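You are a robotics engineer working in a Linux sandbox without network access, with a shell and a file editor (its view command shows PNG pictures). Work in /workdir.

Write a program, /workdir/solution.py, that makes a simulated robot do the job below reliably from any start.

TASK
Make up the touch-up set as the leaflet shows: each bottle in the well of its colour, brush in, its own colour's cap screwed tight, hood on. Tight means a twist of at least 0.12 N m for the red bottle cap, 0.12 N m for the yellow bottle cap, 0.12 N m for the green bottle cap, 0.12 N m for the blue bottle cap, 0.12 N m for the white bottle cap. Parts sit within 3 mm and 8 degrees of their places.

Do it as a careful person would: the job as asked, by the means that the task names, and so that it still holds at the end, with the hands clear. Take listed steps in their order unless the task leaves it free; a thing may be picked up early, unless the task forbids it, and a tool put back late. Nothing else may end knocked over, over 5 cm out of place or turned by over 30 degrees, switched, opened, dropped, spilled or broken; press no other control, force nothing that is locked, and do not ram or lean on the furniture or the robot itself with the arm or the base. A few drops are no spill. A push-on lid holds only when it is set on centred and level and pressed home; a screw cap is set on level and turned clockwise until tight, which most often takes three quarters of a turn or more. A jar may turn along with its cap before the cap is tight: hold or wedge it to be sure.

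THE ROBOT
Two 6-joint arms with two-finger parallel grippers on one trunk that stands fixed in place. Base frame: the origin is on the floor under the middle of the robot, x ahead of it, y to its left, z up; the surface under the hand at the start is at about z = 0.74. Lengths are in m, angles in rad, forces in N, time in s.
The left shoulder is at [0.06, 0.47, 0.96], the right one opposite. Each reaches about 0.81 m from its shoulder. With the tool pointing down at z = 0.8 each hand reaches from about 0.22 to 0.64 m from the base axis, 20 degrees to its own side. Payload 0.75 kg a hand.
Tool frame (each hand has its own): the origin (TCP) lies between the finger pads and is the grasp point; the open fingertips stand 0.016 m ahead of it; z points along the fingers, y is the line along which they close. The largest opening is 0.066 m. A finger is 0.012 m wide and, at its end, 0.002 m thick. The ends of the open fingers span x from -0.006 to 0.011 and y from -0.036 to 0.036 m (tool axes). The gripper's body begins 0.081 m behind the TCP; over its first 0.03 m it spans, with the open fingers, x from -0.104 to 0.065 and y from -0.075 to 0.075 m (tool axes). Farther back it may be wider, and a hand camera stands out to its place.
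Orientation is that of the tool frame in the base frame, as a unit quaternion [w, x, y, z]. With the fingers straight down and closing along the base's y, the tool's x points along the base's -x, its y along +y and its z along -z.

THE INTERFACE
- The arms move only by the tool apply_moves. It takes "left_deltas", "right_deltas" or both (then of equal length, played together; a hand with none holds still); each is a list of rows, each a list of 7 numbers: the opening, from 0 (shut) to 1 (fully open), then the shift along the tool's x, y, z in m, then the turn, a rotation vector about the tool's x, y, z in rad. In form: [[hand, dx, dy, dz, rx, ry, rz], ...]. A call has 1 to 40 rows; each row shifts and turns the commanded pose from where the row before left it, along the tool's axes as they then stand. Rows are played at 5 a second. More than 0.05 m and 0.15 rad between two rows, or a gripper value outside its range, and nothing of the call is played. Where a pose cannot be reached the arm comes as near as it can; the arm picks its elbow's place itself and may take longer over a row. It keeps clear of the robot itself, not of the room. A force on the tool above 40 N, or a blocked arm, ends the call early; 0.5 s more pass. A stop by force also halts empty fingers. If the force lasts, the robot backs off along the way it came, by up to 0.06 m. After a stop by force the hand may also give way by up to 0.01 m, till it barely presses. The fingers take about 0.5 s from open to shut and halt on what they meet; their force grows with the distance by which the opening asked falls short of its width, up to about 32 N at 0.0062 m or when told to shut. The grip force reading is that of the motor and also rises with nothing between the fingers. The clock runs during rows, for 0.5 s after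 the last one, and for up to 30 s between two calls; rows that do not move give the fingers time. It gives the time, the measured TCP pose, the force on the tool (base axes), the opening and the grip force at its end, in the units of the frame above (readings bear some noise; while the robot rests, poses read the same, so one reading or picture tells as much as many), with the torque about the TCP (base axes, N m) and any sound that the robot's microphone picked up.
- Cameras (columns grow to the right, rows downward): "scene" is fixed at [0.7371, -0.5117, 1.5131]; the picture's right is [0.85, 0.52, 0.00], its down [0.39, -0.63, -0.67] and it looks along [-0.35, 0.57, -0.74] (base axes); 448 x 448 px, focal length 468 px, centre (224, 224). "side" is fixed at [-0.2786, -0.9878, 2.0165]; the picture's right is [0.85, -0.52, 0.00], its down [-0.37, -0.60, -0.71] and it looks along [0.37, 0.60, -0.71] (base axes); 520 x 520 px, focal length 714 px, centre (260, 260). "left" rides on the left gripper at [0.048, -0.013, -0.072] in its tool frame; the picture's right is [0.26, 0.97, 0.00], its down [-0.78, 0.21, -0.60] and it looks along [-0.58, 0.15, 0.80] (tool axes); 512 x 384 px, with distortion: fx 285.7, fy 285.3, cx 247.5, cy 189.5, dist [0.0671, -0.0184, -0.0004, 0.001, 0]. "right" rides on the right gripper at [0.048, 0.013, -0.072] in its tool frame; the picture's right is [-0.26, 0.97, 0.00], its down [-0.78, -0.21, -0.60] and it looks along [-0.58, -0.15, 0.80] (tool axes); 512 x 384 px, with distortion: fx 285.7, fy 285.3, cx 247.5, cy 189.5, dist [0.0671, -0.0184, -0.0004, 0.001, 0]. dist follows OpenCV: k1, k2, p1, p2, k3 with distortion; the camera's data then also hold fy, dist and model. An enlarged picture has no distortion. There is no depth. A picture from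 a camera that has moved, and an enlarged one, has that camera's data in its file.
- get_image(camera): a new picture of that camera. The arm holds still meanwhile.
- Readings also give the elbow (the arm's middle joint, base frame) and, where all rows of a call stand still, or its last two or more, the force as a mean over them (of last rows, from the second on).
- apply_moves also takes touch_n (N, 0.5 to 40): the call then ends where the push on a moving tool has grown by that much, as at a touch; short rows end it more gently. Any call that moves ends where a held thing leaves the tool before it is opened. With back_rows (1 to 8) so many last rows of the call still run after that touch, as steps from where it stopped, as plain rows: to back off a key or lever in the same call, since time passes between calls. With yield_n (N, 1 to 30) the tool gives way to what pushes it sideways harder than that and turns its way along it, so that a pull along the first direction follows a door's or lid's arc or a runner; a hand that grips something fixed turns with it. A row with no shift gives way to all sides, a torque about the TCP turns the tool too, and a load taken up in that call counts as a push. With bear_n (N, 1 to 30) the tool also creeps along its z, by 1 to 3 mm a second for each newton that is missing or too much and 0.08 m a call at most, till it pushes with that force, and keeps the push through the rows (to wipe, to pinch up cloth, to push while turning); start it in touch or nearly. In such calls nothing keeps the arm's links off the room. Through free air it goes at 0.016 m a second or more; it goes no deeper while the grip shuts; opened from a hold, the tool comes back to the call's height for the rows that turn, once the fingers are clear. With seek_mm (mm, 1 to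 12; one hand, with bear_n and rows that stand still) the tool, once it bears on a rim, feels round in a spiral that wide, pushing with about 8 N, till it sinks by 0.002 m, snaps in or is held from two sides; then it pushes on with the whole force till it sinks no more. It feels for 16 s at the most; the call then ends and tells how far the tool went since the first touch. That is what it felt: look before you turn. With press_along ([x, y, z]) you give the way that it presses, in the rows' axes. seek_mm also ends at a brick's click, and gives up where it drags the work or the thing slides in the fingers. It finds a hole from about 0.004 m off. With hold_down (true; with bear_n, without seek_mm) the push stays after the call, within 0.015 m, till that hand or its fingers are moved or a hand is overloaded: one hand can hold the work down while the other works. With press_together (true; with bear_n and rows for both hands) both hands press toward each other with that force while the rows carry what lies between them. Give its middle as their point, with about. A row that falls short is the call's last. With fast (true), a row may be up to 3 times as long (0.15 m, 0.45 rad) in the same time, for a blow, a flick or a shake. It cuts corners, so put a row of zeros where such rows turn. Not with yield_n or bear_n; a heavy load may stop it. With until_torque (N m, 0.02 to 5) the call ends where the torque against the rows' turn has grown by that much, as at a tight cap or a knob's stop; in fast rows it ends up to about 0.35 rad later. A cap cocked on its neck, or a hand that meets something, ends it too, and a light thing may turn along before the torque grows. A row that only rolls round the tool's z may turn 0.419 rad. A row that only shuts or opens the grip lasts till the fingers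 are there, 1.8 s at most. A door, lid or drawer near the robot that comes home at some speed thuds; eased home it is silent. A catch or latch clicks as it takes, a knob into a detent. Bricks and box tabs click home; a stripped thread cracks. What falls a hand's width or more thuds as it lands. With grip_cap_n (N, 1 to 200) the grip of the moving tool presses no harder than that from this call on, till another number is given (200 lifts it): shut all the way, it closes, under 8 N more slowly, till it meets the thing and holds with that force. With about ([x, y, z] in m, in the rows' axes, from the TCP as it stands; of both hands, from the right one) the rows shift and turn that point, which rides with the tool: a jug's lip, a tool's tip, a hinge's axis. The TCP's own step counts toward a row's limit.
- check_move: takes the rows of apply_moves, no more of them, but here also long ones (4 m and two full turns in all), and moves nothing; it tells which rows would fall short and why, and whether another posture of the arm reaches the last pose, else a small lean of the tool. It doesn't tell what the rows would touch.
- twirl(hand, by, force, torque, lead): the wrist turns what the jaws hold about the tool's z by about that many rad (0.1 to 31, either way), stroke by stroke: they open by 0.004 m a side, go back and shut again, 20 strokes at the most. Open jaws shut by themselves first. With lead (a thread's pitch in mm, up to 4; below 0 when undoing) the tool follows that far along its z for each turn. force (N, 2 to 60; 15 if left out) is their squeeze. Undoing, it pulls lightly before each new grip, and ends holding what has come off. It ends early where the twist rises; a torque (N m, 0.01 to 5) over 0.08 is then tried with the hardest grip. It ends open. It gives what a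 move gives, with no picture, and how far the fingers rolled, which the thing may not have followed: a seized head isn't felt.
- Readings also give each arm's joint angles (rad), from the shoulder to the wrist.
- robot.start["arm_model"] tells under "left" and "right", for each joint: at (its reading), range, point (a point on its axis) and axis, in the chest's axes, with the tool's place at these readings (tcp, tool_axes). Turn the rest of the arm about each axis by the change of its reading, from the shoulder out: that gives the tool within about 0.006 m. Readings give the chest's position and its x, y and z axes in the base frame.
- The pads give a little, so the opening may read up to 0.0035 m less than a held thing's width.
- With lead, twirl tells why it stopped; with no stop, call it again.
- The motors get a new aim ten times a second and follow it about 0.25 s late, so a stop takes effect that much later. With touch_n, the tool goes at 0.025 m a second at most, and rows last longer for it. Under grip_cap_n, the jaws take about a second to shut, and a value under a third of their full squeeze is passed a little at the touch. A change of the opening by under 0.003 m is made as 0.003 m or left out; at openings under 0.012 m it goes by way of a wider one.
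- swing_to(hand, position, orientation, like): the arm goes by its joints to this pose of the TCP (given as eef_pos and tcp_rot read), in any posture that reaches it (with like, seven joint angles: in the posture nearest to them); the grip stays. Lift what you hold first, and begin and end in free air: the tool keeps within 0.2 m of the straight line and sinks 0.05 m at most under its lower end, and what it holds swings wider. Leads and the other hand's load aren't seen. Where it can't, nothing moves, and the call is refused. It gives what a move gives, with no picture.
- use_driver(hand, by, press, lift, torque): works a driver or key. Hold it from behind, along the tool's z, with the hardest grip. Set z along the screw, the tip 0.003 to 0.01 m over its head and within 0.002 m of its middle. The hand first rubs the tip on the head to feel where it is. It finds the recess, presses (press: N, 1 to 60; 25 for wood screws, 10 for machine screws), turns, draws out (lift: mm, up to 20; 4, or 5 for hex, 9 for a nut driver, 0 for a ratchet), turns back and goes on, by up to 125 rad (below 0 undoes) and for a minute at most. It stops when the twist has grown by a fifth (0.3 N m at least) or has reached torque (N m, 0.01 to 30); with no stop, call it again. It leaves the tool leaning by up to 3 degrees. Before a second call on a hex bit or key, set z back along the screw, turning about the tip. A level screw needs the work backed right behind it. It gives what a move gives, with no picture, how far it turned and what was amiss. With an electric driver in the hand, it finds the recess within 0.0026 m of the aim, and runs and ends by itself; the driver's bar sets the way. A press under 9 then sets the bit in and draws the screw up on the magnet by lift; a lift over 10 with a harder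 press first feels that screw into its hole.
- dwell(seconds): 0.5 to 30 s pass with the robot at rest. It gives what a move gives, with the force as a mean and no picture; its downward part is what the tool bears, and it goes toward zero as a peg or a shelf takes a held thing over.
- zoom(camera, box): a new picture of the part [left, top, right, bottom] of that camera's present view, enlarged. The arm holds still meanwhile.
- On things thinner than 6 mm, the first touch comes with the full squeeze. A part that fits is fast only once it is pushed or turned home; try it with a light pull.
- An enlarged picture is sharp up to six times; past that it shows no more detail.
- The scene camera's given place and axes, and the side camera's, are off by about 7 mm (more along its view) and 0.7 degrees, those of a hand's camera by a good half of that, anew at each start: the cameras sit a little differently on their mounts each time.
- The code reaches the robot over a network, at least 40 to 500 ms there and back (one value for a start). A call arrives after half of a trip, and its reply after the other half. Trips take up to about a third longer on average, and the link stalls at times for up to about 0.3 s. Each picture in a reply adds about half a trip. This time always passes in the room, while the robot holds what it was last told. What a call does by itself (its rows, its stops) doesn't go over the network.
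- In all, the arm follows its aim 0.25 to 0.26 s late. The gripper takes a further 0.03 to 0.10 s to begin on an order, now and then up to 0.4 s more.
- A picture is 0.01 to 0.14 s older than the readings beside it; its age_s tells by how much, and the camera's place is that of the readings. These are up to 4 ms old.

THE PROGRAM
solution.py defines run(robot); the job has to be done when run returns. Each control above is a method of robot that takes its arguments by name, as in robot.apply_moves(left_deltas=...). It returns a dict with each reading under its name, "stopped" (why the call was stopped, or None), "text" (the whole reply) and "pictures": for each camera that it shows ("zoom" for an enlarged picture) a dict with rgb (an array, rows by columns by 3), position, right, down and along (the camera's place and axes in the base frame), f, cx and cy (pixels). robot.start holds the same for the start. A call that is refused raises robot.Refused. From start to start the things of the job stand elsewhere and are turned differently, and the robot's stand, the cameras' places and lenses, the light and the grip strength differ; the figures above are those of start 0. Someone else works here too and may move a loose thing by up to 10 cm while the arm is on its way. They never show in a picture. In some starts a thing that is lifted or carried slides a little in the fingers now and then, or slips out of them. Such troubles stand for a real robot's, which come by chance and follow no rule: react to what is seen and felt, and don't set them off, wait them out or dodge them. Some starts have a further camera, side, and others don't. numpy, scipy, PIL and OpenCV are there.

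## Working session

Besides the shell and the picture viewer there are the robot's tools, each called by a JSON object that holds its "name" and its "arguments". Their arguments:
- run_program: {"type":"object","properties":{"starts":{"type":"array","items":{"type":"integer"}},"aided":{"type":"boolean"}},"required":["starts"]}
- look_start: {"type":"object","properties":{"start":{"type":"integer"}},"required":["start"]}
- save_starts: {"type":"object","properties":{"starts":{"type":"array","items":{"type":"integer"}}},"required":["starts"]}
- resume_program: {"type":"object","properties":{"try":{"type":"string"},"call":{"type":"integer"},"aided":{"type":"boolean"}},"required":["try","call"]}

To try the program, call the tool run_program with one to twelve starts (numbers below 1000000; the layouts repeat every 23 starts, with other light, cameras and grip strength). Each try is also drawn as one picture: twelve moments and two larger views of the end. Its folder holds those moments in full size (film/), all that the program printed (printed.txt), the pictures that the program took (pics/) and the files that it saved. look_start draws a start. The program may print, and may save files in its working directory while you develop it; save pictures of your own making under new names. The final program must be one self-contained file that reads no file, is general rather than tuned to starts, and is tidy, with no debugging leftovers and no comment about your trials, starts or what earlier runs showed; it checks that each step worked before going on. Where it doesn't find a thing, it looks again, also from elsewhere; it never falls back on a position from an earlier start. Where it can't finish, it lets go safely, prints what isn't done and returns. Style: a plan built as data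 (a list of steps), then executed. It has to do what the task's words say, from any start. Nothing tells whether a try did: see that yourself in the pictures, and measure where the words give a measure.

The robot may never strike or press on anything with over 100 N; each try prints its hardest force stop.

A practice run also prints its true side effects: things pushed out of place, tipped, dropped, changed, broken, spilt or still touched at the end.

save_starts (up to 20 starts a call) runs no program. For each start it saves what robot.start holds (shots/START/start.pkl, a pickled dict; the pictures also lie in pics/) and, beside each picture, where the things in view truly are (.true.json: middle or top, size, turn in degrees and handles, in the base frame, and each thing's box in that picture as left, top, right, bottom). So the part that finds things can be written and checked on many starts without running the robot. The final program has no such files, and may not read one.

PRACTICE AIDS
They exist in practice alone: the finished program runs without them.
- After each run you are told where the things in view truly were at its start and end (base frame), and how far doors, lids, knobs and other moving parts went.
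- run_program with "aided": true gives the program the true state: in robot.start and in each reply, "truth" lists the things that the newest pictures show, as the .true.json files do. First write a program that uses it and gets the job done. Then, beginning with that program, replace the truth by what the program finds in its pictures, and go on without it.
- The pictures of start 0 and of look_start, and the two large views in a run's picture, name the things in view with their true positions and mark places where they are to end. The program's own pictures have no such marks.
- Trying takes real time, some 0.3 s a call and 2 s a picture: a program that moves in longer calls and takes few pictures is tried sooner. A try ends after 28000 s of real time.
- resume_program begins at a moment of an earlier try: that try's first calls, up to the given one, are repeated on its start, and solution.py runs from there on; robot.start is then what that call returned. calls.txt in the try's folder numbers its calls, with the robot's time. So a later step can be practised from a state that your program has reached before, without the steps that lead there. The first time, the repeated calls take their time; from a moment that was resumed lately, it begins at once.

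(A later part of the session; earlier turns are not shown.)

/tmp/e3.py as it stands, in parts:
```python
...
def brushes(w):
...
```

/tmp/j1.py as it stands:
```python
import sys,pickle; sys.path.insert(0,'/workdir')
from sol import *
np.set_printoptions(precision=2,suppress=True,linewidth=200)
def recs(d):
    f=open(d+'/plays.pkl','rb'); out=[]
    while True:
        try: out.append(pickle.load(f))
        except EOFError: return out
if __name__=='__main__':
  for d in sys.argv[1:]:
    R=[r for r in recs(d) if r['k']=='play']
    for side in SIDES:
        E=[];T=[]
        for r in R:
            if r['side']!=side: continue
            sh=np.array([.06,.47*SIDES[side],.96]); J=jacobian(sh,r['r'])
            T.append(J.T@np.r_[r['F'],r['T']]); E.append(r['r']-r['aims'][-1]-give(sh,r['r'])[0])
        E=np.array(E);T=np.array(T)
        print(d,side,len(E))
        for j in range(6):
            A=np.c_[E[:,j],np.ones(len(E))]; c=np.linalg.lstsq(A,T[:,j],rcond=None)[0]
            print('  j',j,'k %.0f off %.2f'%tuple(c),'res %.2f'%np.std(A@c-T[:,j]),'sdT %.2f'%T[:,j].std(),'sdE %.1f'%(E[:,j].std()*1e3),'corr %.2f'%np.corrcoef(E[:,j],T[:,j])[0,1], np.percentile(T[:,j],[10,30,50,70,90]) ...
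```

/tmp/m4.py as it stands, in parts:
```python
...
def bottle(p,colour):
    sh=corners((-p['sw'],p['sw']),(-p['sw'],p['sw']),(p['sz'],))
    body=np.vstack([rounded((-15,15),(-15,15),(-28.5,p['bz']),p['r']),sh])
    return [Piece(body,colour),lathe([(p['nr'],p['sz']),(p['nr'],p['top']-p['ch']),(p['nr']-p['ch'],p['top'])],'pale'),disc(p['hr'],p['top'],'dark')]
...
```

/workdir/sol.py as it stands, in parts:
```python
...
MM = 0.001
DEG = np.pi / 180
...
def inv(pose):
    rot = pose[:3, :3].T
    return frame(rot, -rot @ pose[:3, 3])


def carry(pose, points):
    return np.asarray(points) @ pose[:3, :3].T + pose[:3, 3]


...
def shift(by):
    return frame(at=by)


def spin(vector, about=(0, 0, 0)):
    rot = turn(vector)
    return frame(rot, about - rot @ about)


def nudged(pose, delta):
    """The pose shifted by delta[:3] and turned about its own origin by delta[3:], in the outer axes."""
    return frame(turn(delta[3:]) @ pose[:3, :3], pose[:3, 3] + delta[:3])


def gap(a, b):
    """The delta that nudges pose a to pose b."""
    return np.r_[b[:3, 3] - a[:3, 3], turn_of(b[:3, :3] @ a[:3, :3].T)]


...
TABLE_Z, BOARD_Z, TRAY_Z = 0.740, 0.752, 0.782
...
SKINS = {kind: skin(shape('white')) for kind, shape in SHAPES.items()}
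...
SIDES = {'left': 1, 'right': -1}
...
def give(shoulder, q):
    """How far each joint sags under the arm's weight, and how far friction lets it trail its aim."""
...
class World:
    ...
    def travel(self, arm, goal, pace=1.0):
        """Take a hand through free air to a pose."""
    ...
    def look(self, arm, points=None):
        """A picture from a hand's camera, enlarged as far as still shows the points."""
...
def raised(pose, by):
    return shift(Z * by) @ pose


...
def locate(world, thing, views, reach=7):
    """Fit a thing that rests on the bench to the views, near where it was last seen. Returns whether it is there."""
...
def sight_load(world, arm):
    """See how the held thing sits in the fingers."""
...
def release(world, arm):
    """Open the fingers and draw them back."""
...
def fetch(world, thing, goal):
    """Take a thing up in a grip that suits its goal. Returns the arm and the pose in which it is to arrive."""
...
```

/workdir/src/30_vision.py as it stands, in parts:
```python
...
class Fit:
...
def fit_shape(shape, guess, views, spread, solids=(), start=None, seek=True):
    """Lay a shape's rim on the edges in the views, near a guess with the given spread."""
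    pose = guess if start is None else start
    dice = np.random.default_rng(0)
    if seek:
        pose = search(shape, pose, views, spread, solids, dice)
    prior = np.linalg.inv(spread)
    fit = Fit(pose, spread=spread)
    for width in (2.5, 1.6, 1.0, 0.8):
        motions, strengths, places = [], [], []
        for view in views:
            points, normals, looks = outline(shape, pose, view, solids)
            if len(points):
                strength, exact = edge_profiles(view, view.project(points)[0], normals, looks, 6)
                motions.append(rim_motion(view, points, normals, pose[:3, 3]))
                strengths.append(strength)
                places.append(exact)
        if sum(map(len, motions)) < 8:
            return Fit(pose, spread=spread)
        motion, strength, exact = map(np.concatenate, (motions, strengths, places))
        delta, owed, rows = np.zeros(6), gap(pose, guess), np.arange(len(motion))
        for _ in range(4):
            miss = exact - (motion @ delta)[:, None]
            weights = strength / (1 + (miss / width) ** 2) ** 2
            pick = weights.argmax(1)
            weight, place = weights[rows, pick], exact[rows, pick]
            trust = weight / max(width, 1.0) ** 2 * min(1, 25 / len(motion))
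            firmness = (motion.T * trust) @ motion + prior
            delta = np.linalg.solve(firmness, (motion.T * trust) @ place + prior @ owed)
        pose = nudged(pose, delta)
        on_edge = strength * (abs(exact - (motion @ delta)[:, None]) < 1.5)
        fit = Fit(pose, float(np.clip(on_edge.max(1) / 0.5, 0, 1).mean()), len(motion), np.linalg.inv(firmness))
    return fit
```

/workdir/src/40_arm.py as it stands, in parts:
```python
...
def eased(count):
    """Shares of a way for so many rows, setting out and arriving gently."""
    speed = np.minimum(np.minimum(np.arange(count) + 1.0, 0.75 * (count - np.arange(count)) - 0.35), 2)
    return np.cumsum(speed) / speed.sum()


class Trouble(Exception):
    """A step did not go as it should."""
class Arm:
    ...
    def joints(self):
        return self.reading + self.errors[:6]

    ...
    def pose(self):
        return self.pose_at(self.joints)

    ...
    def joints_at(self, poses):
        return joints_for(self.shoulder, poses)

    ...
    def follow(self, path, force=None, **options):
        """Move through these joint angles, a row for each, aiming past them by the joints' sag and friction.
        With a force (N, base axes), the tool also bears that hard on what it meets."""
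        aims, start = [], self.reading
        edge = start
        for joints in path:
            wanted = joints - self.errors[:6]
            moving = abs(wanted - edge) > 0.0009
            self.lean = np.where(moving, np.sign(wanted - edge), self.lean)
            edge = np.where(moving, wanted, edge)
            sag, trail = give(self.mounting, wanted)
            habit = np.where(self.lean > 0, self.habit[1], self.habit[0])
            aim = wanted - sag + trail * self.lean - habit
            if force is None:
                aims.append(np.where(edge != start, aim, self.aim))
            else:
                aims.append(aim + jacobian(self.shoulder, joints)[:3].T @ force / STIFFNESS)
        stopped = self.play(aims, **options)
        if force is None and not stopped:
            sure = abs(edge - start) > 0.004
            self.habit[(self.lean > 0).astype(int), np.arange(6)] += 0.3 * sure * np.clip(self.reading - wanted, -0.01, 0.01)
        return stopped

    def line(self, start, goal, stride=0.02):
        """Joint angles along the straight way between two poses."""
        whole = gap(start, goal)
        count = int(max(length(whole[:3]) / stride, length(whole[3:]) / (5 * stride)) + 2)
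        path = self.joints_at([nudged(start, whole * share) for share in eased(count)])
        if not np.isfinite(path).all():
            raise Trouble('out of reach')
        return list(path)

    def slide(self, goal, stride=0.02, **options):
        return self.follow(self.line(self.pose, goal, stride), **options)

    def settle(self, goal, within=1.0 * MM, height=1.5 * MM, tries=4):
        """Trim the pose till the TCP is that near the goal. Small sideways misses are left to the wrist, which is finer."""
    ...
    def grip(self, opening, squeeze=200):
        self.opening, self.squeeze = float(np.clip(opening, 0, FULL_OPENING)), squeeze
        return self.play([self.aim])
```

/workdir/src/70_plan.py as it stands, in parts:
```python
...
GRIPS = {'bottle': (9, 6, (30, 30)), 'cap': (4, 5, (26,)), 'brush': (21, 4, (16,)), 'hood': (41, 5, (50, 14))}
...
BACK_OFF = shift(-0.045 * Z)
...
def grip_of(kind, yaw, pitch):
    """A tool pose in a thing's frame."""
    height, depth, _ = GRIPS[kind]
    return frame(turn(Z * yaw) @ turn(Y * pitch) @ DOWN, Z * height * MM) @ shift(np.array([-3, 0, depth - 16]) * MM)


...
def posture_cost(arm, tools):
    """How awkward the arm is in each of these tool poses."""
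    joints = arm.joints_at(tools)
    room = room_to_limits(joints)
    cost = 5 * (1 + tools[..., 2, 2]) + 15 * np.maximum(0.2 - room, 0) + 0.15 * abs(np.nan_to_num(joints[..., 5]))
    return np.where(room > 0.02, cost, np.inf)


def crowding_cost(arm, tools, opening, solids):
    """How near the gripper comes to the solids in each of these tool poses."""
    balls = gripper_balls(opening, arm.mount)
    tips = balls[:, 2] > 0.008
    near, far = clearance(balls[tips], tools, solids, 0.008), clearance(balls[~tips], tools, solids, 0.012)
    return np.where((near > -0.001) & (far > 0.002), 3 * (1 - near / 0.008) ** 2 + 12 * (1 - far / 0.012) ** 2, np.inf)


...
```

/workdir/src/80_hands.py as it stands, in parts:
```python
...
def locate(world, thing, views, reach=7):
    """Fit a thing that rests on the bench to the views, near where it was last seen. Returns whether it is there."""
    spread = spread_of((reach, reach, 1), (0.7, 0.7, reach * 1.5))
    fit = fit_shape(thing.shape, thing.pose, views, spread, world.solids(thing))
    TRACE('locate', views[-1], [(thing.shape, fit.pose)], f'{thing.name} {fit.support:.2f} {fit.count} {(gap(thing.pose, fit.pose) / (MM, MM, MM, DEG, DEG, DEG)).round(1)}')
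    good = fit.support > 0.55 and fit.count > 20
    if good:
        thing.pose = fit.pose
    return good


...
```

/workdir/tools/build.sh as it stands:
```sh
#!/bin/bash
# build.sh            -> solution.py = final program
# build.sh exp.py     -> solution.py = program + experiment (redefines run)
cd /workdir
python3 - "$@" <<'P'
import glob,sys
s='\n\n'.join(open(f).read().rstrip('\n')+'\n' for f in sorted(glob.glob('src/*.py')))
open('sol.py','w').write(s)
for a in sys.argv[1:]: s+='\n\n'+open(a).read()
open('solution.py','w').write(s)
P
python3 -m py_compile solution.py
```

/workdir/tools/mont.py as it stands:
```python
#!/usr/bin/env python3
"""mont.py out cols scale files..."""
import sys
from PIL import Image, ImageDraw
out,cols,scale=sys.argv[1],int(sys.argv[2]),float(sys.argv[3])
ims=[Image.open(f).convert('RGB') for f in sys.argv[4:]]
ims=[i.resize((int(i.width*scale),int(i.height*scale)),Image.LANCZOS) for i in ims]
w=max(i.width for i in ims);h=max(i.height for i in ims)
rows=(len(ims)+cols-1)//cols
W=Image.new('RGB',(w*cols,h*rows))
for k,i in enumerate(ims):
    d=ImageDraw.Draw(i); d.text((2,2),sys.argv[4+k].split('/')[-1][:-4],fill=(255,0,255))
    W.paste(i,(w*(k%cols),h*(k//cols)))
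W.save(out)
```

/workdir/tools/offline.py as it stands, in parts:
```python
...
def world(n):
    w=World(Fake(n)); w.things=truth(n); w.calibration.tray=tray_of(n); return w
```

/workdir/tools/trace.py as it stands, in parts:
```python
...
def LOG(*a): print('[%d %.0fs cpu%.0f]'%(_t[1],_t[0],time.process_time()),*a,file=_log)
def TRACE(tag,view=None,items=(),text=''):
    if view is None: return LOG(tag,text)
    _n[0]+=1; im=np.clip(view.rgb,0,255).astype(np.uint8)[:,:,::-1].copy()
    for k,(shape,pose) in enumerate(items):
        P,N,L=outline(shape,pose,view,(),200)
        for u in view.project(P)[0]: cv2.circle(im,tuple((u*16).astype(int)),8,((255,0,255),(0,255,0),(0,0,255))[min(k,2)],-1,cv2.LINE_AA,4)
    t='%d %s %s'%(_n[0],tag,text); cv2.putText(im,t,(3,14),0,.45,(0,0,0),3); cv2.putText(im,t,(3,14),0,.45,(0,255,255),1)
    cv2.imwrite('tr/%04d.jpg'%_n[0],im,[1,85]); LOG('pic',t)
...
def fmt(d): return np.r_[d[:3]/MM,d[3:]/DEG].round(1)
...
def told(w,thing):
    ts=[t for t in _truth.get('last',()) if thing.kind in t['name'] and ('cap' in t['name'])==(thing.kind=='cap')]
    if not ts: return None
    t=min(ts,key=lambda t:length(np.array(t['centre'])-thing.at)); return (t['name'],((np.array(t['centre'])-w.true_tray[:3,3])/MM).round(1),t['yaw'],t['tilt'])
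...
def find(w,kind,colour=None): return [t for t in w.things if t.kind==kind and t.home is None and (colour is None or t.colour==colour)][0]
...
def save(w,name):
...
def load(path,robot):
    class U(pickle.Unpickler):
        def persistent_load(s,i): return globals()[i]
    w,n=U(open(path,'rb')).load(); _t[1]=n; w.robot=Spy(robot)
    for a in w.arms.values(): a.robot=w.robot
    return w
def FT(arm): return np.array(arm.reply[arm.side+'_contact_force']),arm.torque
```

```bash
cd /workdir; cat > /tmp/j3.py <<'E'
import sys; sys.path.insert(0,'/tmp')
from j1 import *
np.set_printoptions(precision=0,suppress=True,linewidth=200,formatter={'float':lambda x:'%4.0f'%x})
A=recs(sys.argv[1]); side=sys.argv[2]; sh=np.array([.06,.47*SIDES[side],.96])
for r in [r for r in A if r['k']=='play' and r['side']==side][int(sys.argv[3]):int(sys.argv[4])]:
    a=np.vstack([r['aim0'],r['aims']]); sag,tr=give(sh,r['r'])
    print('%3d %-7s %2d'%(r['n'],r['fn'][1][:7],len(a)-1),'moved',np.clip((r['r']-r['r0'])*1e3,-999,999),'e',(r['r']-a[-1]-sag)*1e3,'q2 %.2f'%r['r'][2],'F',np.array(r['F']))
E
python3 /tmp/j3.py runs/014_start3 left 14 62; python3 /tmp/j3.py runs/014_start3 right 9 28
```

```text
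 40 slide    4 moved [  -0   32   18    3  -44    6] e [  -1  -26    1   -3   -0    1] q2 1.05 F [   3   -2    3]
 41 settle   1 moved [   0    1    0    2   -7    0] e [  -1  -25    1   -3    2    6] q2 1.05 F [   0   -0    1]
 42 slide    4 moved [   0   20   14    0  -32   -9] e [  -1  -26    3    5   -7    0] q2 1.06 F [   2   -1    2]
 43 slide    3 moved [   0   17    0   -2   -8    7] e [  -1  -24    3    3    4   -1] q2 1.06 F [  -5    4    2]
 44 release  1 moved [   0    2   -3   -3    0    0] e [  -1  -22    0    0    4   -1] q2 1.06 F [  -8    7    1]
 45 slide    4 moved [   0  -56  -49    2  106    0] e [  -1   22   11    2   -5   -1] q2 1.01 F [  -0    1   -4]
 47 travel  10 moved [ 119 -595  999   51 -367  949] e [  -4  -19   -8   -0    4   -2] q2 2.09 F [   0   -1    4]
 49 slide    3 moved [   0   55   42    9  -92   -0] e [  -7  -22   -6    4    7   -6] q2 2.13 F [   0   -1    2]
 50 slide    3 moved [   9   45   21   -5  -69    6] e [  -2  -19   -4    1   -0    2] q2 2.15 F [   1   -1    2]
 51 take     1 moved [   0    2    0    0    0   -2] e [  -2  -17   -4    1   -0    0] q2 2.15 F [   0   -0    6]
 52 slide    4 moved [   0  -96  -32   -5  131   12] e [  -2   24    4    3   -2    2] q2 2.12 F [  -1    0   -6]
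 53 travel  23 moved [-163  628 -999 -152  335 -999] e [  -1  -24   14    1   -7    0] q2 0.94 F [  -9    9   -1]
 56 slide    3 moved [   5   15   39   -3  -51   11] e [  -2  -24   -1    1    4   -8] q2 0.98 F [   1   -1    2]
 57 settle   1 moved [   0    0    0   -4   -3    3] e [  -2  -24   -1   -3    5   -2] q2 0.98 F [  -2    1    2]
 58 slide    4 moved [   0   26    4    4  -19    9] e [  -2  -17  -12   -3   17   -2] q2 0.98 F [  -4    3    1]
 59 slide    3 moved [   2   10    5   -2  -25    2] e [  -0  -18  -17    1   17   -2] q2 0.99 F [  -0   -0    2]
 60 release  1 moved [   0    0    7   -3  -10    5] e [  -0  -18  -10   -2    7    3] q2 0.99 F [   2   -3    3]
 61 slide    4 moved [   5  -83    0    8   83   -5] e [  -6   13   26    2  -11    0] q2 0.99 F [  -1    0   -5]
 63 travel  18 moved [ 524 -310  598  108 -214  999] e [  -0  -24   -4    3    4   -2] q2 1.58 F [   1   -0    3]
 65 slide    3 moved [   3   44   28   -6  -69    4] e [  -1  -25   -6    2    9    5] q2 1.61 F [   2   -1    3]
 66 slide    3 moved [   0   38    9    0  -49   -5] e [   3  -23   -5    2    4    4] q2 1.62 F [   2    0    2]
 67 take     1 moved [   1    0    0   -4   -1    4] e [   4  -23   -5   -2    3    8] q2 1.62 F [   2    0    8]
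 68 slide    4 moved [  -5  -73  -23    5   97   -7] e [  -1   20   16    3   -9    1] q2 1.60 F [  -1    0   -6]
 69 travel  14 moved [-429  157 -353   -3  201  904] e [   2  -22    9    2   -4   -1] q2 1.24 F [  -8    6    0]
 72 slide    4 moved [  -1   16   46    5  -67   -1] e [   2  -28    6   -1   -4    9] q2 1.28 F [   1   -1    3]
 73 slide    4 moved [  -2   28    2    2  -28   -5] e [   0  -24    8    1   -0    6] q2 1.28 F [  -5    2    1]
 74 slide    3 moved [   0   16    5   -2  -19   -2] e [  -4  -23   -4    3    2    4] q2 1.29 F [   1   -1    2]
 75 release  1 moved [   2    0    0    0    0   -4] e [  -2  -23   -4    3    2   -0] q2 1.29 F [   1   -0    2]
 76 slide    4 moved [   0  -67  -42   -4  110    2] e [  -2   19   10   -1   -2    2] q2 1.25 F [  -1   -1   -4]
 78 travel  14 moved [ 666 -383  750 -141 -608 -511] e [  -3  -20   -3   -3   -1    6] q2 1.99 F [   1   -0    3]
 80 slide    3 moved [  -4   75  -14   -2  -54   12] e [  -1  -20    3    8   13   -7] q2 1.97 F [  -6   -1    2]
 81 slide    3 moved [  -2   50   -7   -9  -44    7] e [   1  -21    4   11   13  -10] q2 1.96 F [  -6   -0    2]
 82 take     1 moved [   0    0    0  -17  -12   17] e [   1  -21    4   -6    1    7] q2 1.96 F [  -4   -0    1]
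 83 slide    4 moved [   0  -87  -27   28  119  -33] e [   1   21    6   -3    1    8] q2 1.94 F [  -0   -1   -5]
 84 travel  18 moved [-799  613 -999  -58  635  430] e [   3  -29   15    2   -8    6] q2 0.75 F [ -10    9   -1]
 87 slide    4 moved [  -3   17   29   11  -40  -11] e [   2  -31    3    0    1    1] q2 0.76 F [   2   -2    3]
 88 slide    5 moved [  -2   17   28   -3  -37   17] e [  -0  -31   14    6   -3    1] q2 0.79 F [  -8    7    1]
 89 slide    3 moved [   4   16   -4   -7  -16    9] e [  -1  -29   12    1    0    6] q2 0.79 F [  -3    3    1]
 90 release  1 moved [   0    2    0    0   -1   -4] e [  -1  -27   12    1   -1    2] q2 0.79 F [  -9    8    1]
 91 slide    4 moved [  15  -91   23    1   62    5] e [  -3   23   -6   -2   -5    1] q2 0.81 F [  11  -11   -2]
 93 travel  16 moved [ 448 -869  999  221 -464 -999] e [   1   11   -0    4    1    1] q2 2.30 F [   5   -2   -2]
 95 slide    3 moved [   2   93   26  -13 -108   24] e [   5  -14   -3    0   -1    1] q2 2.33 F [   1    0    4]
 96 slide    3 moved [  -2   47   10    0  -58    0] e [   2  -20   -5   -4    7    5] q2 2.34 F [   2    0    4]
 97 take     1 moved [   2    1    0    0   -1    0] e [   4  -19   -5   -4    6    5] q2 2.34 F [  -1    0    9]
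 98 slide    4 moved [  -2 -115  -33    2  153   -2] e [   2   19    8    1   -1    4] q2 2.30 F [   0    1   -6]
 99 travel  16 moved [-250  503 -890   10  382  999] e [  -1  -28   17   -2   -6   -2] q2 1.41 F [  -8    5   -2]
102 slide    4 moved [  -1   27   24    8  -53   -3] e [  -1  -27   -2   -3    4    4] q2 1.43 F [   1   -1    2]
103 settle   1 moved [   0    2    2    0   -2    0] e [  -3  -25   -0   -5    2    4] q2 1.43 F [   1   -2    1]
143 slide    3 moved [  19    6   83    3  -84  -26] e [  -1  -38   30   -5   -8   -3] q2 0.70 F [  -4   -2    2]
144 slide    3 moved [  14   12   25    7  -44   -8] e [  -1  -37   19   -3   -8   -4] q2 0.73 F [  -0    0    3]
145 settle   1 moved [  -3    0    3    9   -5    5] e [   4  -37   15    3    5    1] q2 0.73 F [  -0   -1    9]
146 settle   1 moved [  -2    3   -7    5   -4    2] e [   2  -34    5    0    5    7] q2 0.72 F [ -13   -5    8]
147 take     1 moved [  -2    2   -1    5   -1   -4] e [   0  -32    4    5    4    3] q2 0.72 F [   2   -0    7]
148 slide    4 moved [   4  -75   10   -5   49   30] e [   4   14   23   -1  -15   -4] q2 0.73 F [   4    1   -4]
149 travel  19 moved [ 736 -150  278 -999 -744  354] e [  -3  -24    8   -1   -4    9] q2 1.01 F [  -3   -6    2]
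152 slide    2 moved [  -3   13   14  -41  -17   63] e [   5  -18  -13   11    8   -6] q2 1.01 F [  -0   -1    2]
153 settle   1 moved [   4    0    7  -14    0   13] e [   0  -18   -6   -3    8    7] q2 1.02 F [   1    1    1]
154 settle   1 moved [  -7   -9   12   -1   -9    1] e [   1   18    6   -6   -3    6] q2 1.03 F [   5   12   -3]
155 slide    3 moved [   5   33  -10  -28   -9   40] e [  -1  -25    5    4    4   -0] q2 1.02 F [  -3   -9    3]
156 slide    4 moved [   2   41   -2  -28   -7   41] e [   1  -16  -10    9    8   -3] q2 1.02 F [  -1   -2    2]
157 slide    2 moved [  -7    7    7  -23  -19   22] e [   2  -26    0    6   -4   -6] q2 1.02 F [  -0   -0    3]
158 release  1 moved [   0    7   -2   -3    7    9] e [   2  -19   -2    2    3    3] q2 1.02 F [  -1   -1    2]
159 slide    4 moved [  56 -131  190  -51   33  100] e [   0   24   -7    3   -4   -3] q2 1.21 F [   4    8   -4]
161 travel  28 moved [-976 -999  999  999  622  999] e [   4   10   -0   -3   -6   -5] q2 2.22 F [   4    2    1]
192 travel  13 moved [ 567  813 -238  181 -614  999] e [   2  -22   11   -1   -1    0] q2 1.99 F [  -3   -3    2]
194 slide    3 moved [  10   79    4   16  -69  -23] e [   2  -14   -3   -4    1    3] q2 1.99 F [  -0   -0    2]
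195 slide    3 moved [   3   44    0   16  -42  -11] e [   0  -14   -3    0    6    1] q2 1.99 F [  -1   -0    2]
```

```bash
cd /workdir; sed -i 's/^STIFFNESS = .*/STIFFNESS = np.array([200, 285, 245, 40, 40, 10])       # N m per rad/' src/40_arm.py
cat > /tmp/e4.py <<'E'
def run(robot):
    w=load('/workdir/runs/014_start18/brushes.pkl',robot)
    for a in w.arms.values(): a.lens=a.lens
    for c in ('white',):
        b=[t for t in w.things if t.kind=='bottle' and t.home==c][0]; t=find(w,'cap',c)
        seat=shift(b.at*(1,1,0)+Z*(TRAY_Z+.042))
        arm,end=fetch(w,t,raised(seat,.004)); end=raised(end,-.004)
        G=lambda h,a=0: raised(end,h*MM)@spin(-Z*a*DEG)@inv(t.in_hand); miss=lambda h,a=0: fmt(gap(raised(end,h*MM)@spin(-Z*a*DEG),arm.pose@t.in_hand))
        w.travel(arm,G(42)); sight_load(w,arm); TRACE('full',w.look(arm))
        for h in (27,22,19,16,13,10,8,6,4,2,0):
            arm.slide(G(h),.008); LOG('h',h,miss(h),*FT(arm))
            if h==27: arm.settle(G(h),1*MM,4*MM,2); LOG('settled',miss(h))
            if FT(arm)[0][2]>9: break
        TRACE('down',w.look(arm,carry(end,SKINS['cap']*2))); LOG(told(w,t)); save(w,'capdown')
        for a in range(30,151,30):
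            arm.follow([arm.joints_at(G(h,a-k)) for k in (22,14,6,0)]); LOG('a',a,miss(h,a),*FT(arm),arm.joints[5].round(2))
        TRACE('turned',w.look(arm,carry(end,SKINS['cap']*2))); LOG(told(w,t))
        for s in range(2):
            arm.grip(.034); z=(arm.pose@t.in_hand)[2,3]; h=(z-end[2,3])/MM
            arm.follow([arm.joints_at(G(h,a)) for a in range(150,-151,-8)]); arm.grip(0); LOG('regrip',arm.width,*FT(arm))
            for a in range(-120,151,30):
                hh=h-(a+150)/360*2
                arm.follow([arm.joints_at(G(hh,a-k)) for k in (22,14,6,0)]); LOG('a',a,miss(0,a),*FT(arm),arm.joints[5].round(2))
            TRACE('turned',w.look(arm,carry(end,SKINS['cap']*2))); LOG(told(w,t))
        LOG(arm.reply['text'])
        release(w,arm); TRACE('end',w.look(arm,carry(end,SKINS['cap']*2))); LOG(told(w,t))
E
tools/build.sh tools/trace.py /tmp/e4.py; sed -n '249,256p' runs/014_start18/calls.txt | cut -c1-150
```

```text
249 396.3 s apply_moves
250 397.7 s apply_moves
251 397.9 s zoom
252 402.7 s apply_moves
```

{"name": "resume_program", "arguments": {"try": "014_start18", "call": 251, "aided": true}}

```text
start 18: the program crashed; ended at 406 s after 3 calls; force stops 0; side effects: none; picture: runs/015_start18/film.png
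truly, at the start (base frame, m): red touch-up bottle middle [0.355, 0.191, 0.78], turned -169.0 degrees; brush insert middle [0.369, 0.261, 0.76], turned -35.0 degrees; yellow touch-up bottle middle [0.307, 0.26, 0.78], turned 165.0 degrees; brush insert middle [0.304, 0.095, 0.76], turned 57.0 degrees; green touch-up bottle middle [0.347, 0.001, 0.78], turned 99.0 degrees; brush insert middle [0.502, -0.177, 0.76], turned -109.0 degrees; blue touch-up bottle middle [0.527, 0.371, 0.78], turned 172.0 degrees; brush insert middle [0.579, 0.218, 0.76], turned 99.0 degrees; white touch-up bottle middle [0.512, 0.299, 0.78], turned 70.0 degrees; brush insert middle [0.56, -0.217, 0.76], turned -131.0 degrees; clear hood middle [0.57, 0.03, 0.801], turned -90.0 degrees; red bottle cap middle [0.378, -0.137, 0.765], turned -7.0 degrees; yellow bottle cap middle [0.421, -0.254, 0.765], turned -90.0 degrees; green bottle cap middle [0.409, -0.325, 0.765], turned 75.0 degrees; blue bottle cap middle [0.555, -0.311, 0.765], turned 114.0 degrees; white bottle cap middle [0.469, -0.32, 0.765], turned -178.0 degrees
truly, at the end (base frame, m): red touch-up bottle middle [0.486, 0.131, 0.792], turned -90.0 degrees; brush insert middle [0.487, 0.131, 0.806], turned 27.0 degrees; yellow touch-up bottle middle [0.486, 0.08, 0.792], turned -90.0 degrees; brush insert middle [0.485, 0.031, 0.806], turned 93.0 degrees; green touch-up bottle middle [0.485, 0.031, 0.792], turned -90.0 degrees; brush insert middle [0.486, -0.02, 0.806], turned 179.0 degrees; blue touch-up bottle middle [0.485, -0.02, 0.792], turned -90.0 degrees; brush insert middle [0.486, 0.08, 0.806], turned 64.0 degrees; white touch-up bottle middle [0.484, -0.069, 0.792], turned -90.0 degrees; brush insert middle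 [0.484, -0.07, 0.806], turned 178.0 degrees; clear hood middle [0.57, 0.03, 0.801], turned -90.0 degrees; red bottle cap middle [0.378, -0.137, 0.765], turned -7.0 degrees; yellow bottle cap middle [0.421, -0.254, 0.765], turned -90.0 degrees; green bottle cap middle [0.409, -0.325, 0.765], turned 75.0 degrees; blue bottle cap middle [0.555, -0.311, 0.765], turned 114.0 degrees; white bottle cap middle [0.469, -0.32, 0.765], turned -178.0 degrees
Traceback (most recent call last):
  File "solution.py", line 1283, in run
    arm,end=fetch(w,t,raised(seat,.004)); end=raised(end,-.004)
            ~~~~~^^^^^^^^^^^^^^^^^^^^^^^
  File "solution.py", line 1182, in fetch
    pick(world, thing, leg)
    ~~~~^^^^^^^^^^^^^^^^^^^
  File "solution.py", line 1146, in pick
    raise Trouble(f'the {thing.name} is not where it was')
<run_path>.Trouble: the white cap is not where it was
```

```bash
cd /workdir; cat runs/015_start18/log.txt; cp runs/015_start18/tr/0001.jpg view/a.jpg; python3 tools/mont.py view/a.png 2 1 runs/015_start18/tr/0001.jpg runs/014_start18/tr/003{3,4,5}.jpg;  ls runs/014_start18/tr | tail -3
```

```text
[251 398s cpu1] plan white cap 10.1 right face0 pitch-7.5 to [ 0.48  -0.068  0.828] checks 4
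[254 405s cpu1] pic 1 locate white cap 0.50 133 [ 3.8 -1.2 -0.7  0.  -0.   0.6]
0051.jpg
0052.jpg
0053.jpg
```

View /workdir/view/a.png

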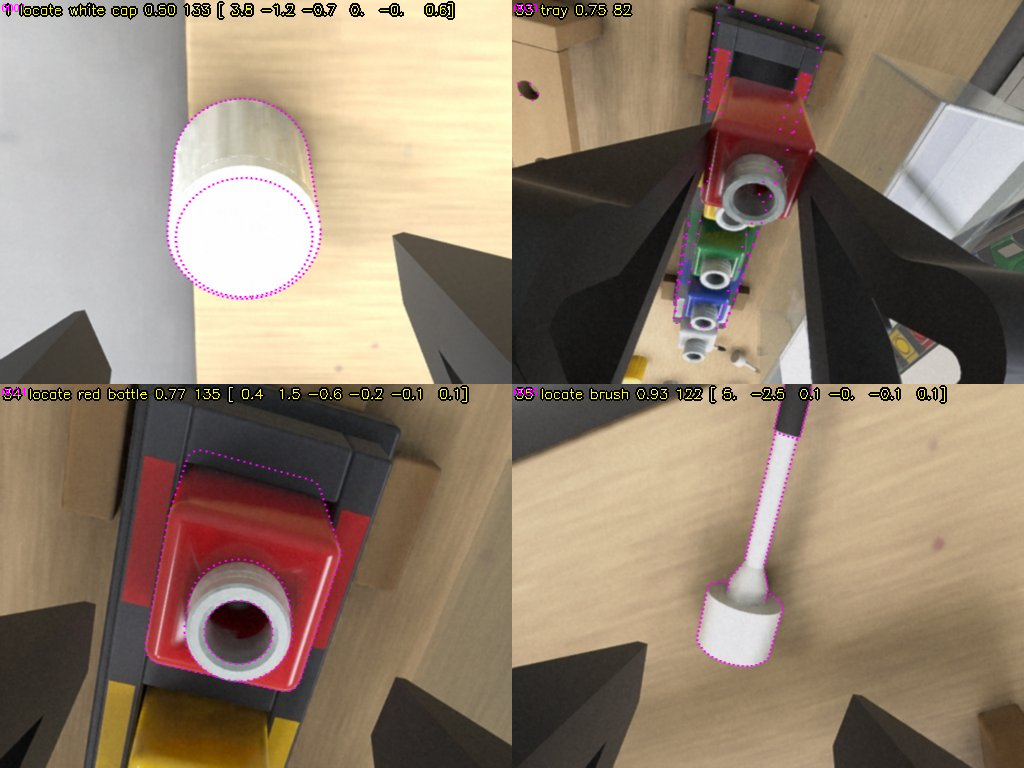

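```bash
cd /workdir; python3 - <<'E'
s=open('src/30_vision.py').read()
s=s.replace("        motions, strengths, places = [], [], []\n","        motions, strengths, places, plain = [], [], [], []\n")
s=s.replace("                places.append(exact)\n","                places.append(exact)\n                plain.append(looks.any(1))\n")
s=s.replace("motion, strength, exact = map(np.concatenate, (motions, strengths, places))","motion, strength, exact, plain = map(np.concatenate, (motions, strengths, places, plain))")
s=s.replace("fit = Fit(pose, float(np.clip(on_edge.max(1) / 0.5, 0, 1).mean()), len(motion), np.linalg.inv(firmness))","support = np.clip(on_edge.max(1) / 0.5, 0, 1)[plain].sum() / max(plain.sum(), 1)\n        fit = Fit(pose, float(support), int(plain.sum()), np.linalg.inv(firmness))")
open('src/30_vision.py','w').write(s)
E
sed -i 's/good = fit.support > 0.55 and/good = fit.support > 0.45 and/' src/80_hands.py; tools/build.sh tools/trace.py /tmp/e4.py
```

```text
(no output)
```

{"name": "resume_program", "arguments": {"try": "014_start18", "call": 251, "aided": true}}

```text
start 18: the program crashed; ended at 431 s after 25 calls; force stops 0; side effects: touch cap white is still touched; picture: runs/016_start18/film.png
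truly, at the start (base frame, m): red touch-up bottle middle [0.355, 0.191, 0.78], turned -169.0 degrees; brush insert middle [0.369, 0.261, 0.76], turned -35.0 degrees; yellow touch-up bottle middle [0.307, 0.26, 0.78], turned 165.0 degrees; brush insert middle [0.304, 0.095, 0.76], turned 57.0 degrees; green touch-up bottle middle [0.347, 0.001, 0.78], turned 99.0 degrees; brush insert middle [0.502, -0.177, 0.76], turned -109.0 degrees; blue touch-up bottle middle [0.527, 0.371, 0.78], turned 172.0 degrees; brush insert middle [0.579, 0.218, 0.76], turned 99.0 degrees; white touch-up bottle middle [0.512, 0.299, 0.78], turned 70.0 degrees; brush insert middle [0.56, -0.217, 0.76], turned -131.0 degrees; clear hood middle [0.57, 0.03, 0.801], turned -90.0 degrees; red bottle cap middle [0.378, -0.137, 0.765], turned -7.0 degrees; yellow bottle cap middle [0.421, -0.254, 0.765], turned -90.0 degrees; green bottle cap middle [0.409, -0.325, 0.765], turned 75.0 degrees; blue bottle cap middle [0.555, -0.311, 0.765], turned 114.0 degrees; white bottle cap middle [0.469, -0.32, 0.765], turned -178.0 degrees
truly, at the end (base frame, m): red touch-up bottle middle [0.486, 0.131, 0.792], turned -90.0 degrees; brush insert middle [0.487, 0.131, 0.806], turned 27.0 degrees; yellow touch-up bottle middle [0.486, 0.08, 0.792], turned -90.0 degrees; brush insert middle [0.485, 0.031, 0.806], turned 93.0 degrees; green touch-up bottle middle [0.485, 0.031, 0.792], turned -90.0 degrees; brush insert middle [0.486, -0.02, 0.806], turned 179.0 degrees; blue touch-up bottle middle [0.485, -0.02, 0.792], turned -90.0 degrees; brush insert middle [0.486, 0.08, 0.806], turned 64.0 degrees; white touch-up bottle middle [0.485, -0.069, 0.792], turned -92.0 degrees; brush insert middle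 [0.484, -0.07, 0.806], turned 175.0 degrees; clear hood middle [0.57, 0.03, 0.801], turned -90.0 degrees; red bottle cap middle [0.378, -0.137, 0.765], turned -7.0 degrees; yellow bottle cap middle [0.421, -0.254, 0.765], turned -90.0 degrees; green bottle cap middle [0.409, -0.325, 0.765], turned 75.0 degrees; blue bottle cap middle [0.555, -0.311, 0.765], turned 114.0 degrees; white bottle cap middle [0.485, -0.069, 0.829], turned 91.0 degrees
  r = _umath_linalg.det(a, signature=signature)
Traceback (most recent call last):
  File "solution.py", line 1294, in run
    arm.follow([arm.joints_at(G(h,a-k)) for k in (22,14,6,0)]); LOG('a',a,miss(h,a),*FT(arm),arm.joints[5].round(2))
    ~~~~~~~~~~^^^^^^^^^^^^^^^^^^^^^^^^^^^^^^^^^^^^^^^^^^^^^^^^
  File "solution.py", line 630, in follow
    stopped = self.play(aims, **options)
  File "solution.py", line 1254, in play
    a0,r0=s.aim,s.reading; out=_play(s,aims,**o)
                               ~~~~~^^^^^^^^^^^^
  File "solution.py", line 599, in play
    whole = gap(at, links(self.mounting, aim)[2])
  File "solution.py", line 62, in gap
    return np.r_[b[:3, 3] - a[:3, 3], turn_of(b[:3, :3] @ a[:3, :3].T)]
                                      ~~~~~~~^^^^^^^^^^^^^^^^^^^^^^^^^
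  File "solution.py", line 43, in turn_of
    return Rotation.from_matrix(rot).as_rotvec()
           ~~~~~~~~~~~~~~~~~~~~^^^^^
  File "scipy/spatial/transform/_rotation.pyx", line 1159, in scipy.spatial.transform._rotation.Rotation.from_matrix
numpy.linalg.LinAlgError: SVD did not converge
```

```bash
cd /workdir; cut -c1-400 runs/016_start18/log.txt;  python3 tools/mont.py view/a.png 4 .75 runs/016_start18/tr/000{2,3,4,5,6,7,8}.jpg
```

```text
[251 398s cpu1] plan white cap 10.1 right face0 pitch-7.5 to [ 0.48  -0.068  0.828] checks 4
[254 405s cpu1] pic 1 locate white cap 1.00 67 [ 3.5 -1.3 -0.5  0.  -0.  -0.6]
[256 408s cpu1] at grip [ 0.8 -0.5  0.8 -0.2 -0.3 -0. ]
[257 409s cpu1] take white cap width 23.9 of 26.0
[260 413s cpu1] pic 2 load white cap 0.79 73 [-0.7  0.2  0.5  0.1  0.3 -0. ]
[261 413s cpu1] pic 3 full 
[262 415s cpu1] h 27 [-0.7  0.3 -2.   0.   0.1  0. ] [0.7 1.1 2.9] [-0.12  0.14  0.04]
[262 415s cpu1] settled [-0.7  0.3 -2.   0.   0.1  0. ]
[263 416s cpu1] h 22 [-0.6  0.4 -1.8 -0.1  0.2  0. ] [1.4 1.6 2.2] [-0.16  0.12 -0.03]
[264 417s cpu1] h 19 [ 0.2 -0.   0.6 -0.1 -0.   0.1] [-2.2 -1.8 -3.1] [ 0.18 -0.13 -0.02]
[265 418s cpu1] h 16 [-1.4 -1.5 -4.6 -0.3  0.2  0.1] [-0.2  0.   1.6] [-0.11  0.17 -0.02]
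[266 419s cpu1] h 13 [-0.7 -0.9 -2.  -0.3  0.2  0.1] [-7.8 -7.7  0. ] [ 0.11 -0.14 -0.02]
[267 420s cpu1] h 10 [-0.5 -0.7 -1.3 -0.1 -0.   0.1] [-2.  -1.6  2.1] [-0.07  0.06 -0.02]
[268 421s cpu1] h 8 [ 0.6  0.4 -1.1 -0.1 -0.1  0.1] [-8.  -7.6  1.2] [-0.1   0.07  0.05]
[269 422s cpu1] h 6 [ 0.6  1.   1.   0.1 -0.1  0. ] [ 8.5  8.9 -0.7] [-0.12  0.08  0.  ]
[270 423s cpu1] h 4 [-0.3  0.6  1.8  0.1  0.1  0. ] [ 9.2  8.5 -0.6] [-0.13  0.12 -0.03]
[271 424s cpu1] h 2 [ 0.5  0.8  1.6  0.3 -0.3  0.1] [-2.9  0.2 10.4] [ 0.07  0.15 -0.01]
[272 424s cpu1] pic 4 down 
[272 424s cpu1] ('green bottle cap', array([ -76., -355.,  -17.]), 75.0, 0)
[272 424s cpu1] SAVED capdown
[273 426s cpu1] a 30 [ 0.8  0.3  0.8  0.  -0.   0.1] [-7.8 -9.8  1.6] [ 0.09 -0.14  0.03] 0.54
[274 428s cpu1] a 60 [ 1.7  0.4  1.5 -0.3 -0.  -0.1] [-6.5 -7.2  2. ] [-0.02 -0.01  0.04] 1.09
[275 429s cpu1] a 90 [ 1.1 -0.3  1.  -0.1 -0.  -0.1] [ -9.7 -10.8   1.7] [ 0.07 -0.06  0.06] 1.61
[276 431s cpu1] a 120 [ 1.  -0.2  1.7 -0.  -0.2  0.1] [ -9.8 -11.1   1.4] [-0.08 -0.11  0.08] 2.1Traceback (most recent call last):
  File "/workdir/tools/mont.py", line 6, in <module>
    ims=[Image.open(f).convert('RGB') for f in sys.argv[4:]]
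         ~~~~~~~~~~^^^
    fp = builtins.open(filename, "rb")
FileNotFoundError: [Errno 2] No such file or directory: 'runs/016_start18/tr/0005.jpg'
```

View /workdir/view/a.png

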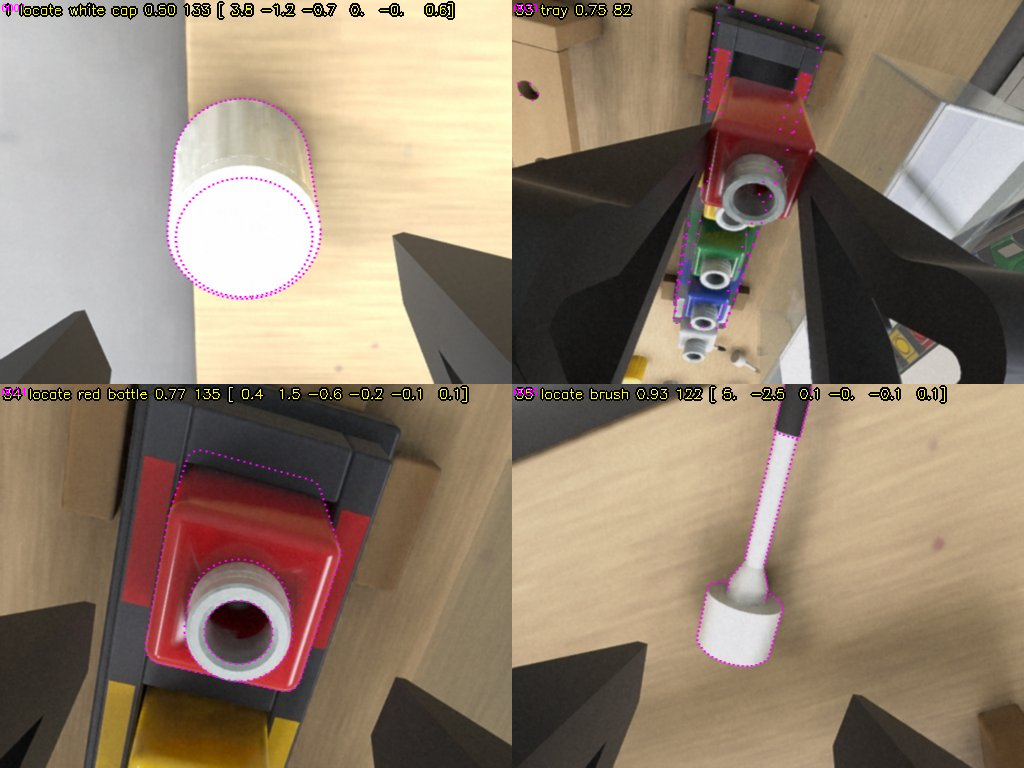

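```bash
cd /workdir; cat >> src/70_plan.py <<'E'


def plan_strokes(world, cap):
    """The arm, and its grips from first to last, for the longest clockwise stroke on a cap that sits on its bottle."""
    best, solids = (0, None, None), world.solids(cap)
    for arm, pitch in itertools.product(world.arms.values(), np.arange(-7, 8) * 7.5 * DEG):
        grips = np.array([grip_of('cap', -k * STROKE_STEP, pitch) for k in range(48)])
        tools = cap.pose @ grips
        cost = posture_cost(arm, tools) + posture_cost(arm, tools @ BACK_OFF) * 0.01
        fit = np.isfinite(cost)
        if fit.any():
            cost[fit] += crowding_cost(arm, tools[fit], (GRIPS['cap'][2][0] + 8) * MM, solids)
        for first in np.flatnonzero(np.isfinite(cost)):
            span = np.arange(first, first + 28) % 48
            worth = np.arange(28) / (8 + np.arange(28)) / (10 + np.maximum.accumulate(cost[span]))
            if worth.max() > best[0]:
                best = worth.max(), arm, grips[span[:worth.argmax() + 1]]
    if best[1] is None:
        raise Trouble(f'no room to turn the {cap.name}')
    return best[1:]
E
sed -i 's/^YAWS = .*/&\nSTROKE_STEP = 7.5 * DEG/' src/70_plan.py
sed -i 's/^        aims, start = \[\], self.reading$/        if not np.isfinite(path).all():\n            raise Trouble("out of reach")\n&/; s/"out of reach"/'"'out of reach'"'/' src/40_arm.py
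python3 - <<'E'
s=open('/workdir/src/40_arm.py').read()
s=s.replace('''        path = self.joints_at([nudged(start, whole * share) for share in eased(count)])
        if not np.isfinite(path).all():
            raise Trouble('out of reach')
        return list(path)
''','''        return list(self.joints_at([nudged(start, whole * share) for share in eased(count)]))
''').replace('"out of reach"',"'out of reach'")
open('/workdir/src/40_arm.py','w').write(s)
E
cat > /tmp/e5.py <<'E'
def run(robot):
    w=load('/workdir/runs/016_start18/capdown.pkl',robot)
    arm=w.arms['right']; t=arm.held
    def truth_():
        w.robot.get_image(camera='scene'); return [(x['name'][:12],x['centre'],x['yaw'],x['tilt']) for x in _truth['last'] if 'white' in x['name']]
    LOG(truth_()); release(w,arm); t.pose=shift(t.at); LOG(truth_())
    locate(w,t,[w.look(arm,carry(t.pose,SKINS['cap']*2))],3); LOG(fmt(gap(w.tray,t.pose)))
    arm,grips=plan_strokes(w,t); LOG(arm.side,len(grips),np.arccos(-grips[0][2,2])/DEG)
    arm.opening=.034; w.travel(arm,t.pose@grips[0]@BACK_OFF); arm.slide(t.pose@grips[0])
    for s in range(4):
        arm.grip(0); LOG('grip',arm.width,arm.reply[arm.side+'_gripper_force'],*FT(arm)); held=inv(arm.pose)@t.pose
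        for k in range(1,len(grips),3):
            arm.follow(arm.joints_at(raised(t.pose,-.001-k*7.5/360*.003)@grips[k:k+3])); LOG('a',(k+2)*7.5,((arm.pose@held)[:3,3]-t.at).round(4)/MM,*FT(arm),((arm.reading-arm.aim)[5]*1e3).round())
        t.pose=shift(t.at*(1,1,0)+Z*(arm.pose@held)[2,3]); arm.grip(.034); LOG(truth_())
        arm.follow(arm.joints_at(t.pose@grips[::-1]))
    arm.slide(arm.pose@BACK_OFF); TRACE('end',w.look(arm,carry(t.pose,SKINS['cap']*2))); LOG(truth_())
E
tools/build.sh tools/trace.py /tmp/e5.py; grep -n SAVED runs/016_start18/log.txt; tail -8 runs/016_start18/calls.txt
```

```text
20:[272 424s cpu1] SAVED capdown
269 422.3 s apply_moves
270 423.4 s apply_moves
271 424.4 s apply_moves
272 424.6 s zoom
273 426.3 s apply_moves
274 427.9 s apply_moves
275 429.4 s apply_moves
276 431.1 s apply_moves
```

{"name": "resume_program", "arguments": {"try": "016_start18", "call": 272, "aided": true}}

```text
start 18: the program ran to its end; ended at 503 s after 54 calls; force stops 0; side effects: none; picture: runs/017_start18/film.png
truly, at the start (base frame, m): red touch-up bottle middle [0.355, 0.191, 0.78], turned -169.0 degrees; brush insert middle [0.369, 0.261, 0.76], turned -35.0 degrees; yellow touch-up bottle middle [0.307, 0.26, 0.78], turned 165.0 degrees; brush insert middle [0.304, 0.095, 0.76], turned 57.0 degrees; green touch-up bottle middle [0.347, 0.001, 0.78], turned 99.0 degrees; brush insert middle [0.502, -0.177, 0.76], turned -109.0 degrees; blue touch-up bottle middle [0.527, 0.371, 0.78], turned 172.0 degrees; brush insert middle [0.579, 0.218, 0.76], turned 99.0 degrees; white touch-up bottle middle [0.512, 0.299, 0.78], turned 70.0 degrees; brush insert middle [0.56, -0.217, 0.76], turned -131.0 degrees; clear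 hood middle [0.57, 0.03, 0.801], turned -90.0 degrees; red bottle cap middle [0.378, -0.137, 0.765], turned -7.0 degrees; yellow bottle cap middle [0.421, -0.254, 0.765], turned -90.0 degrees; green bottle cap middle [0.409, -0.325, 0.765], turned 75.0 degrees; blue bottle cap middle [0.555, -0.311, 0.765], turned 114.0 degrees; white bottle cap middle [0.469, -0.32, 0.765], turned -178.0 degrees
truly, at the end (base frame, m): red touch-up bottle middle [0.485, 0.131, 0.792], turned -90.0 degrees; brush insert middle [0.487, 0.131, 0.806], turned 26.0 degrees; yellow touch-up bottle middle [0.486, 0.08, 0.792], turned -91.0 degrees; brush insert middle [0.484, 0.031, 0.806], turned 93.0 degrees; green touch-up bottle middle [0.485, 0.031, 0.792], turned -90.0 degrees; brush insert middle [0.486, -0.02, 0.806], turned 179.0 degrees; blue touch-up bottle middle [0.484, -0.02, 0.792], turned -91.0 degrees; brush insert middle [0.486, 0.08, 0.806], turned 64.0 degrees; white touch-up bottle middle [0.484, -0.068, 0.792], turned -90.0 degrees; brush insert middle [0.485, -0.068, 0.806], turned 180.0 degrees; clear hood middle [0.57, 0.03, 0.801], turned -90.0 degrees; red bottle cap middle [0.378, -0.137, 0.765], turned -7.0 degrees; yellow bottle cap middle [0.421, -0.254, 0.765], turned -90.0 degrees; green bottle cap middle [0.409, -0.325, 0.765], turned 75.0 degrees; blue bottle cap middle [0.555, -0.311, 0.765], turned 114.0 degrees; white bottle cap middle [0.484, -0.068, 0.825], turned -27.0 degrees
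```

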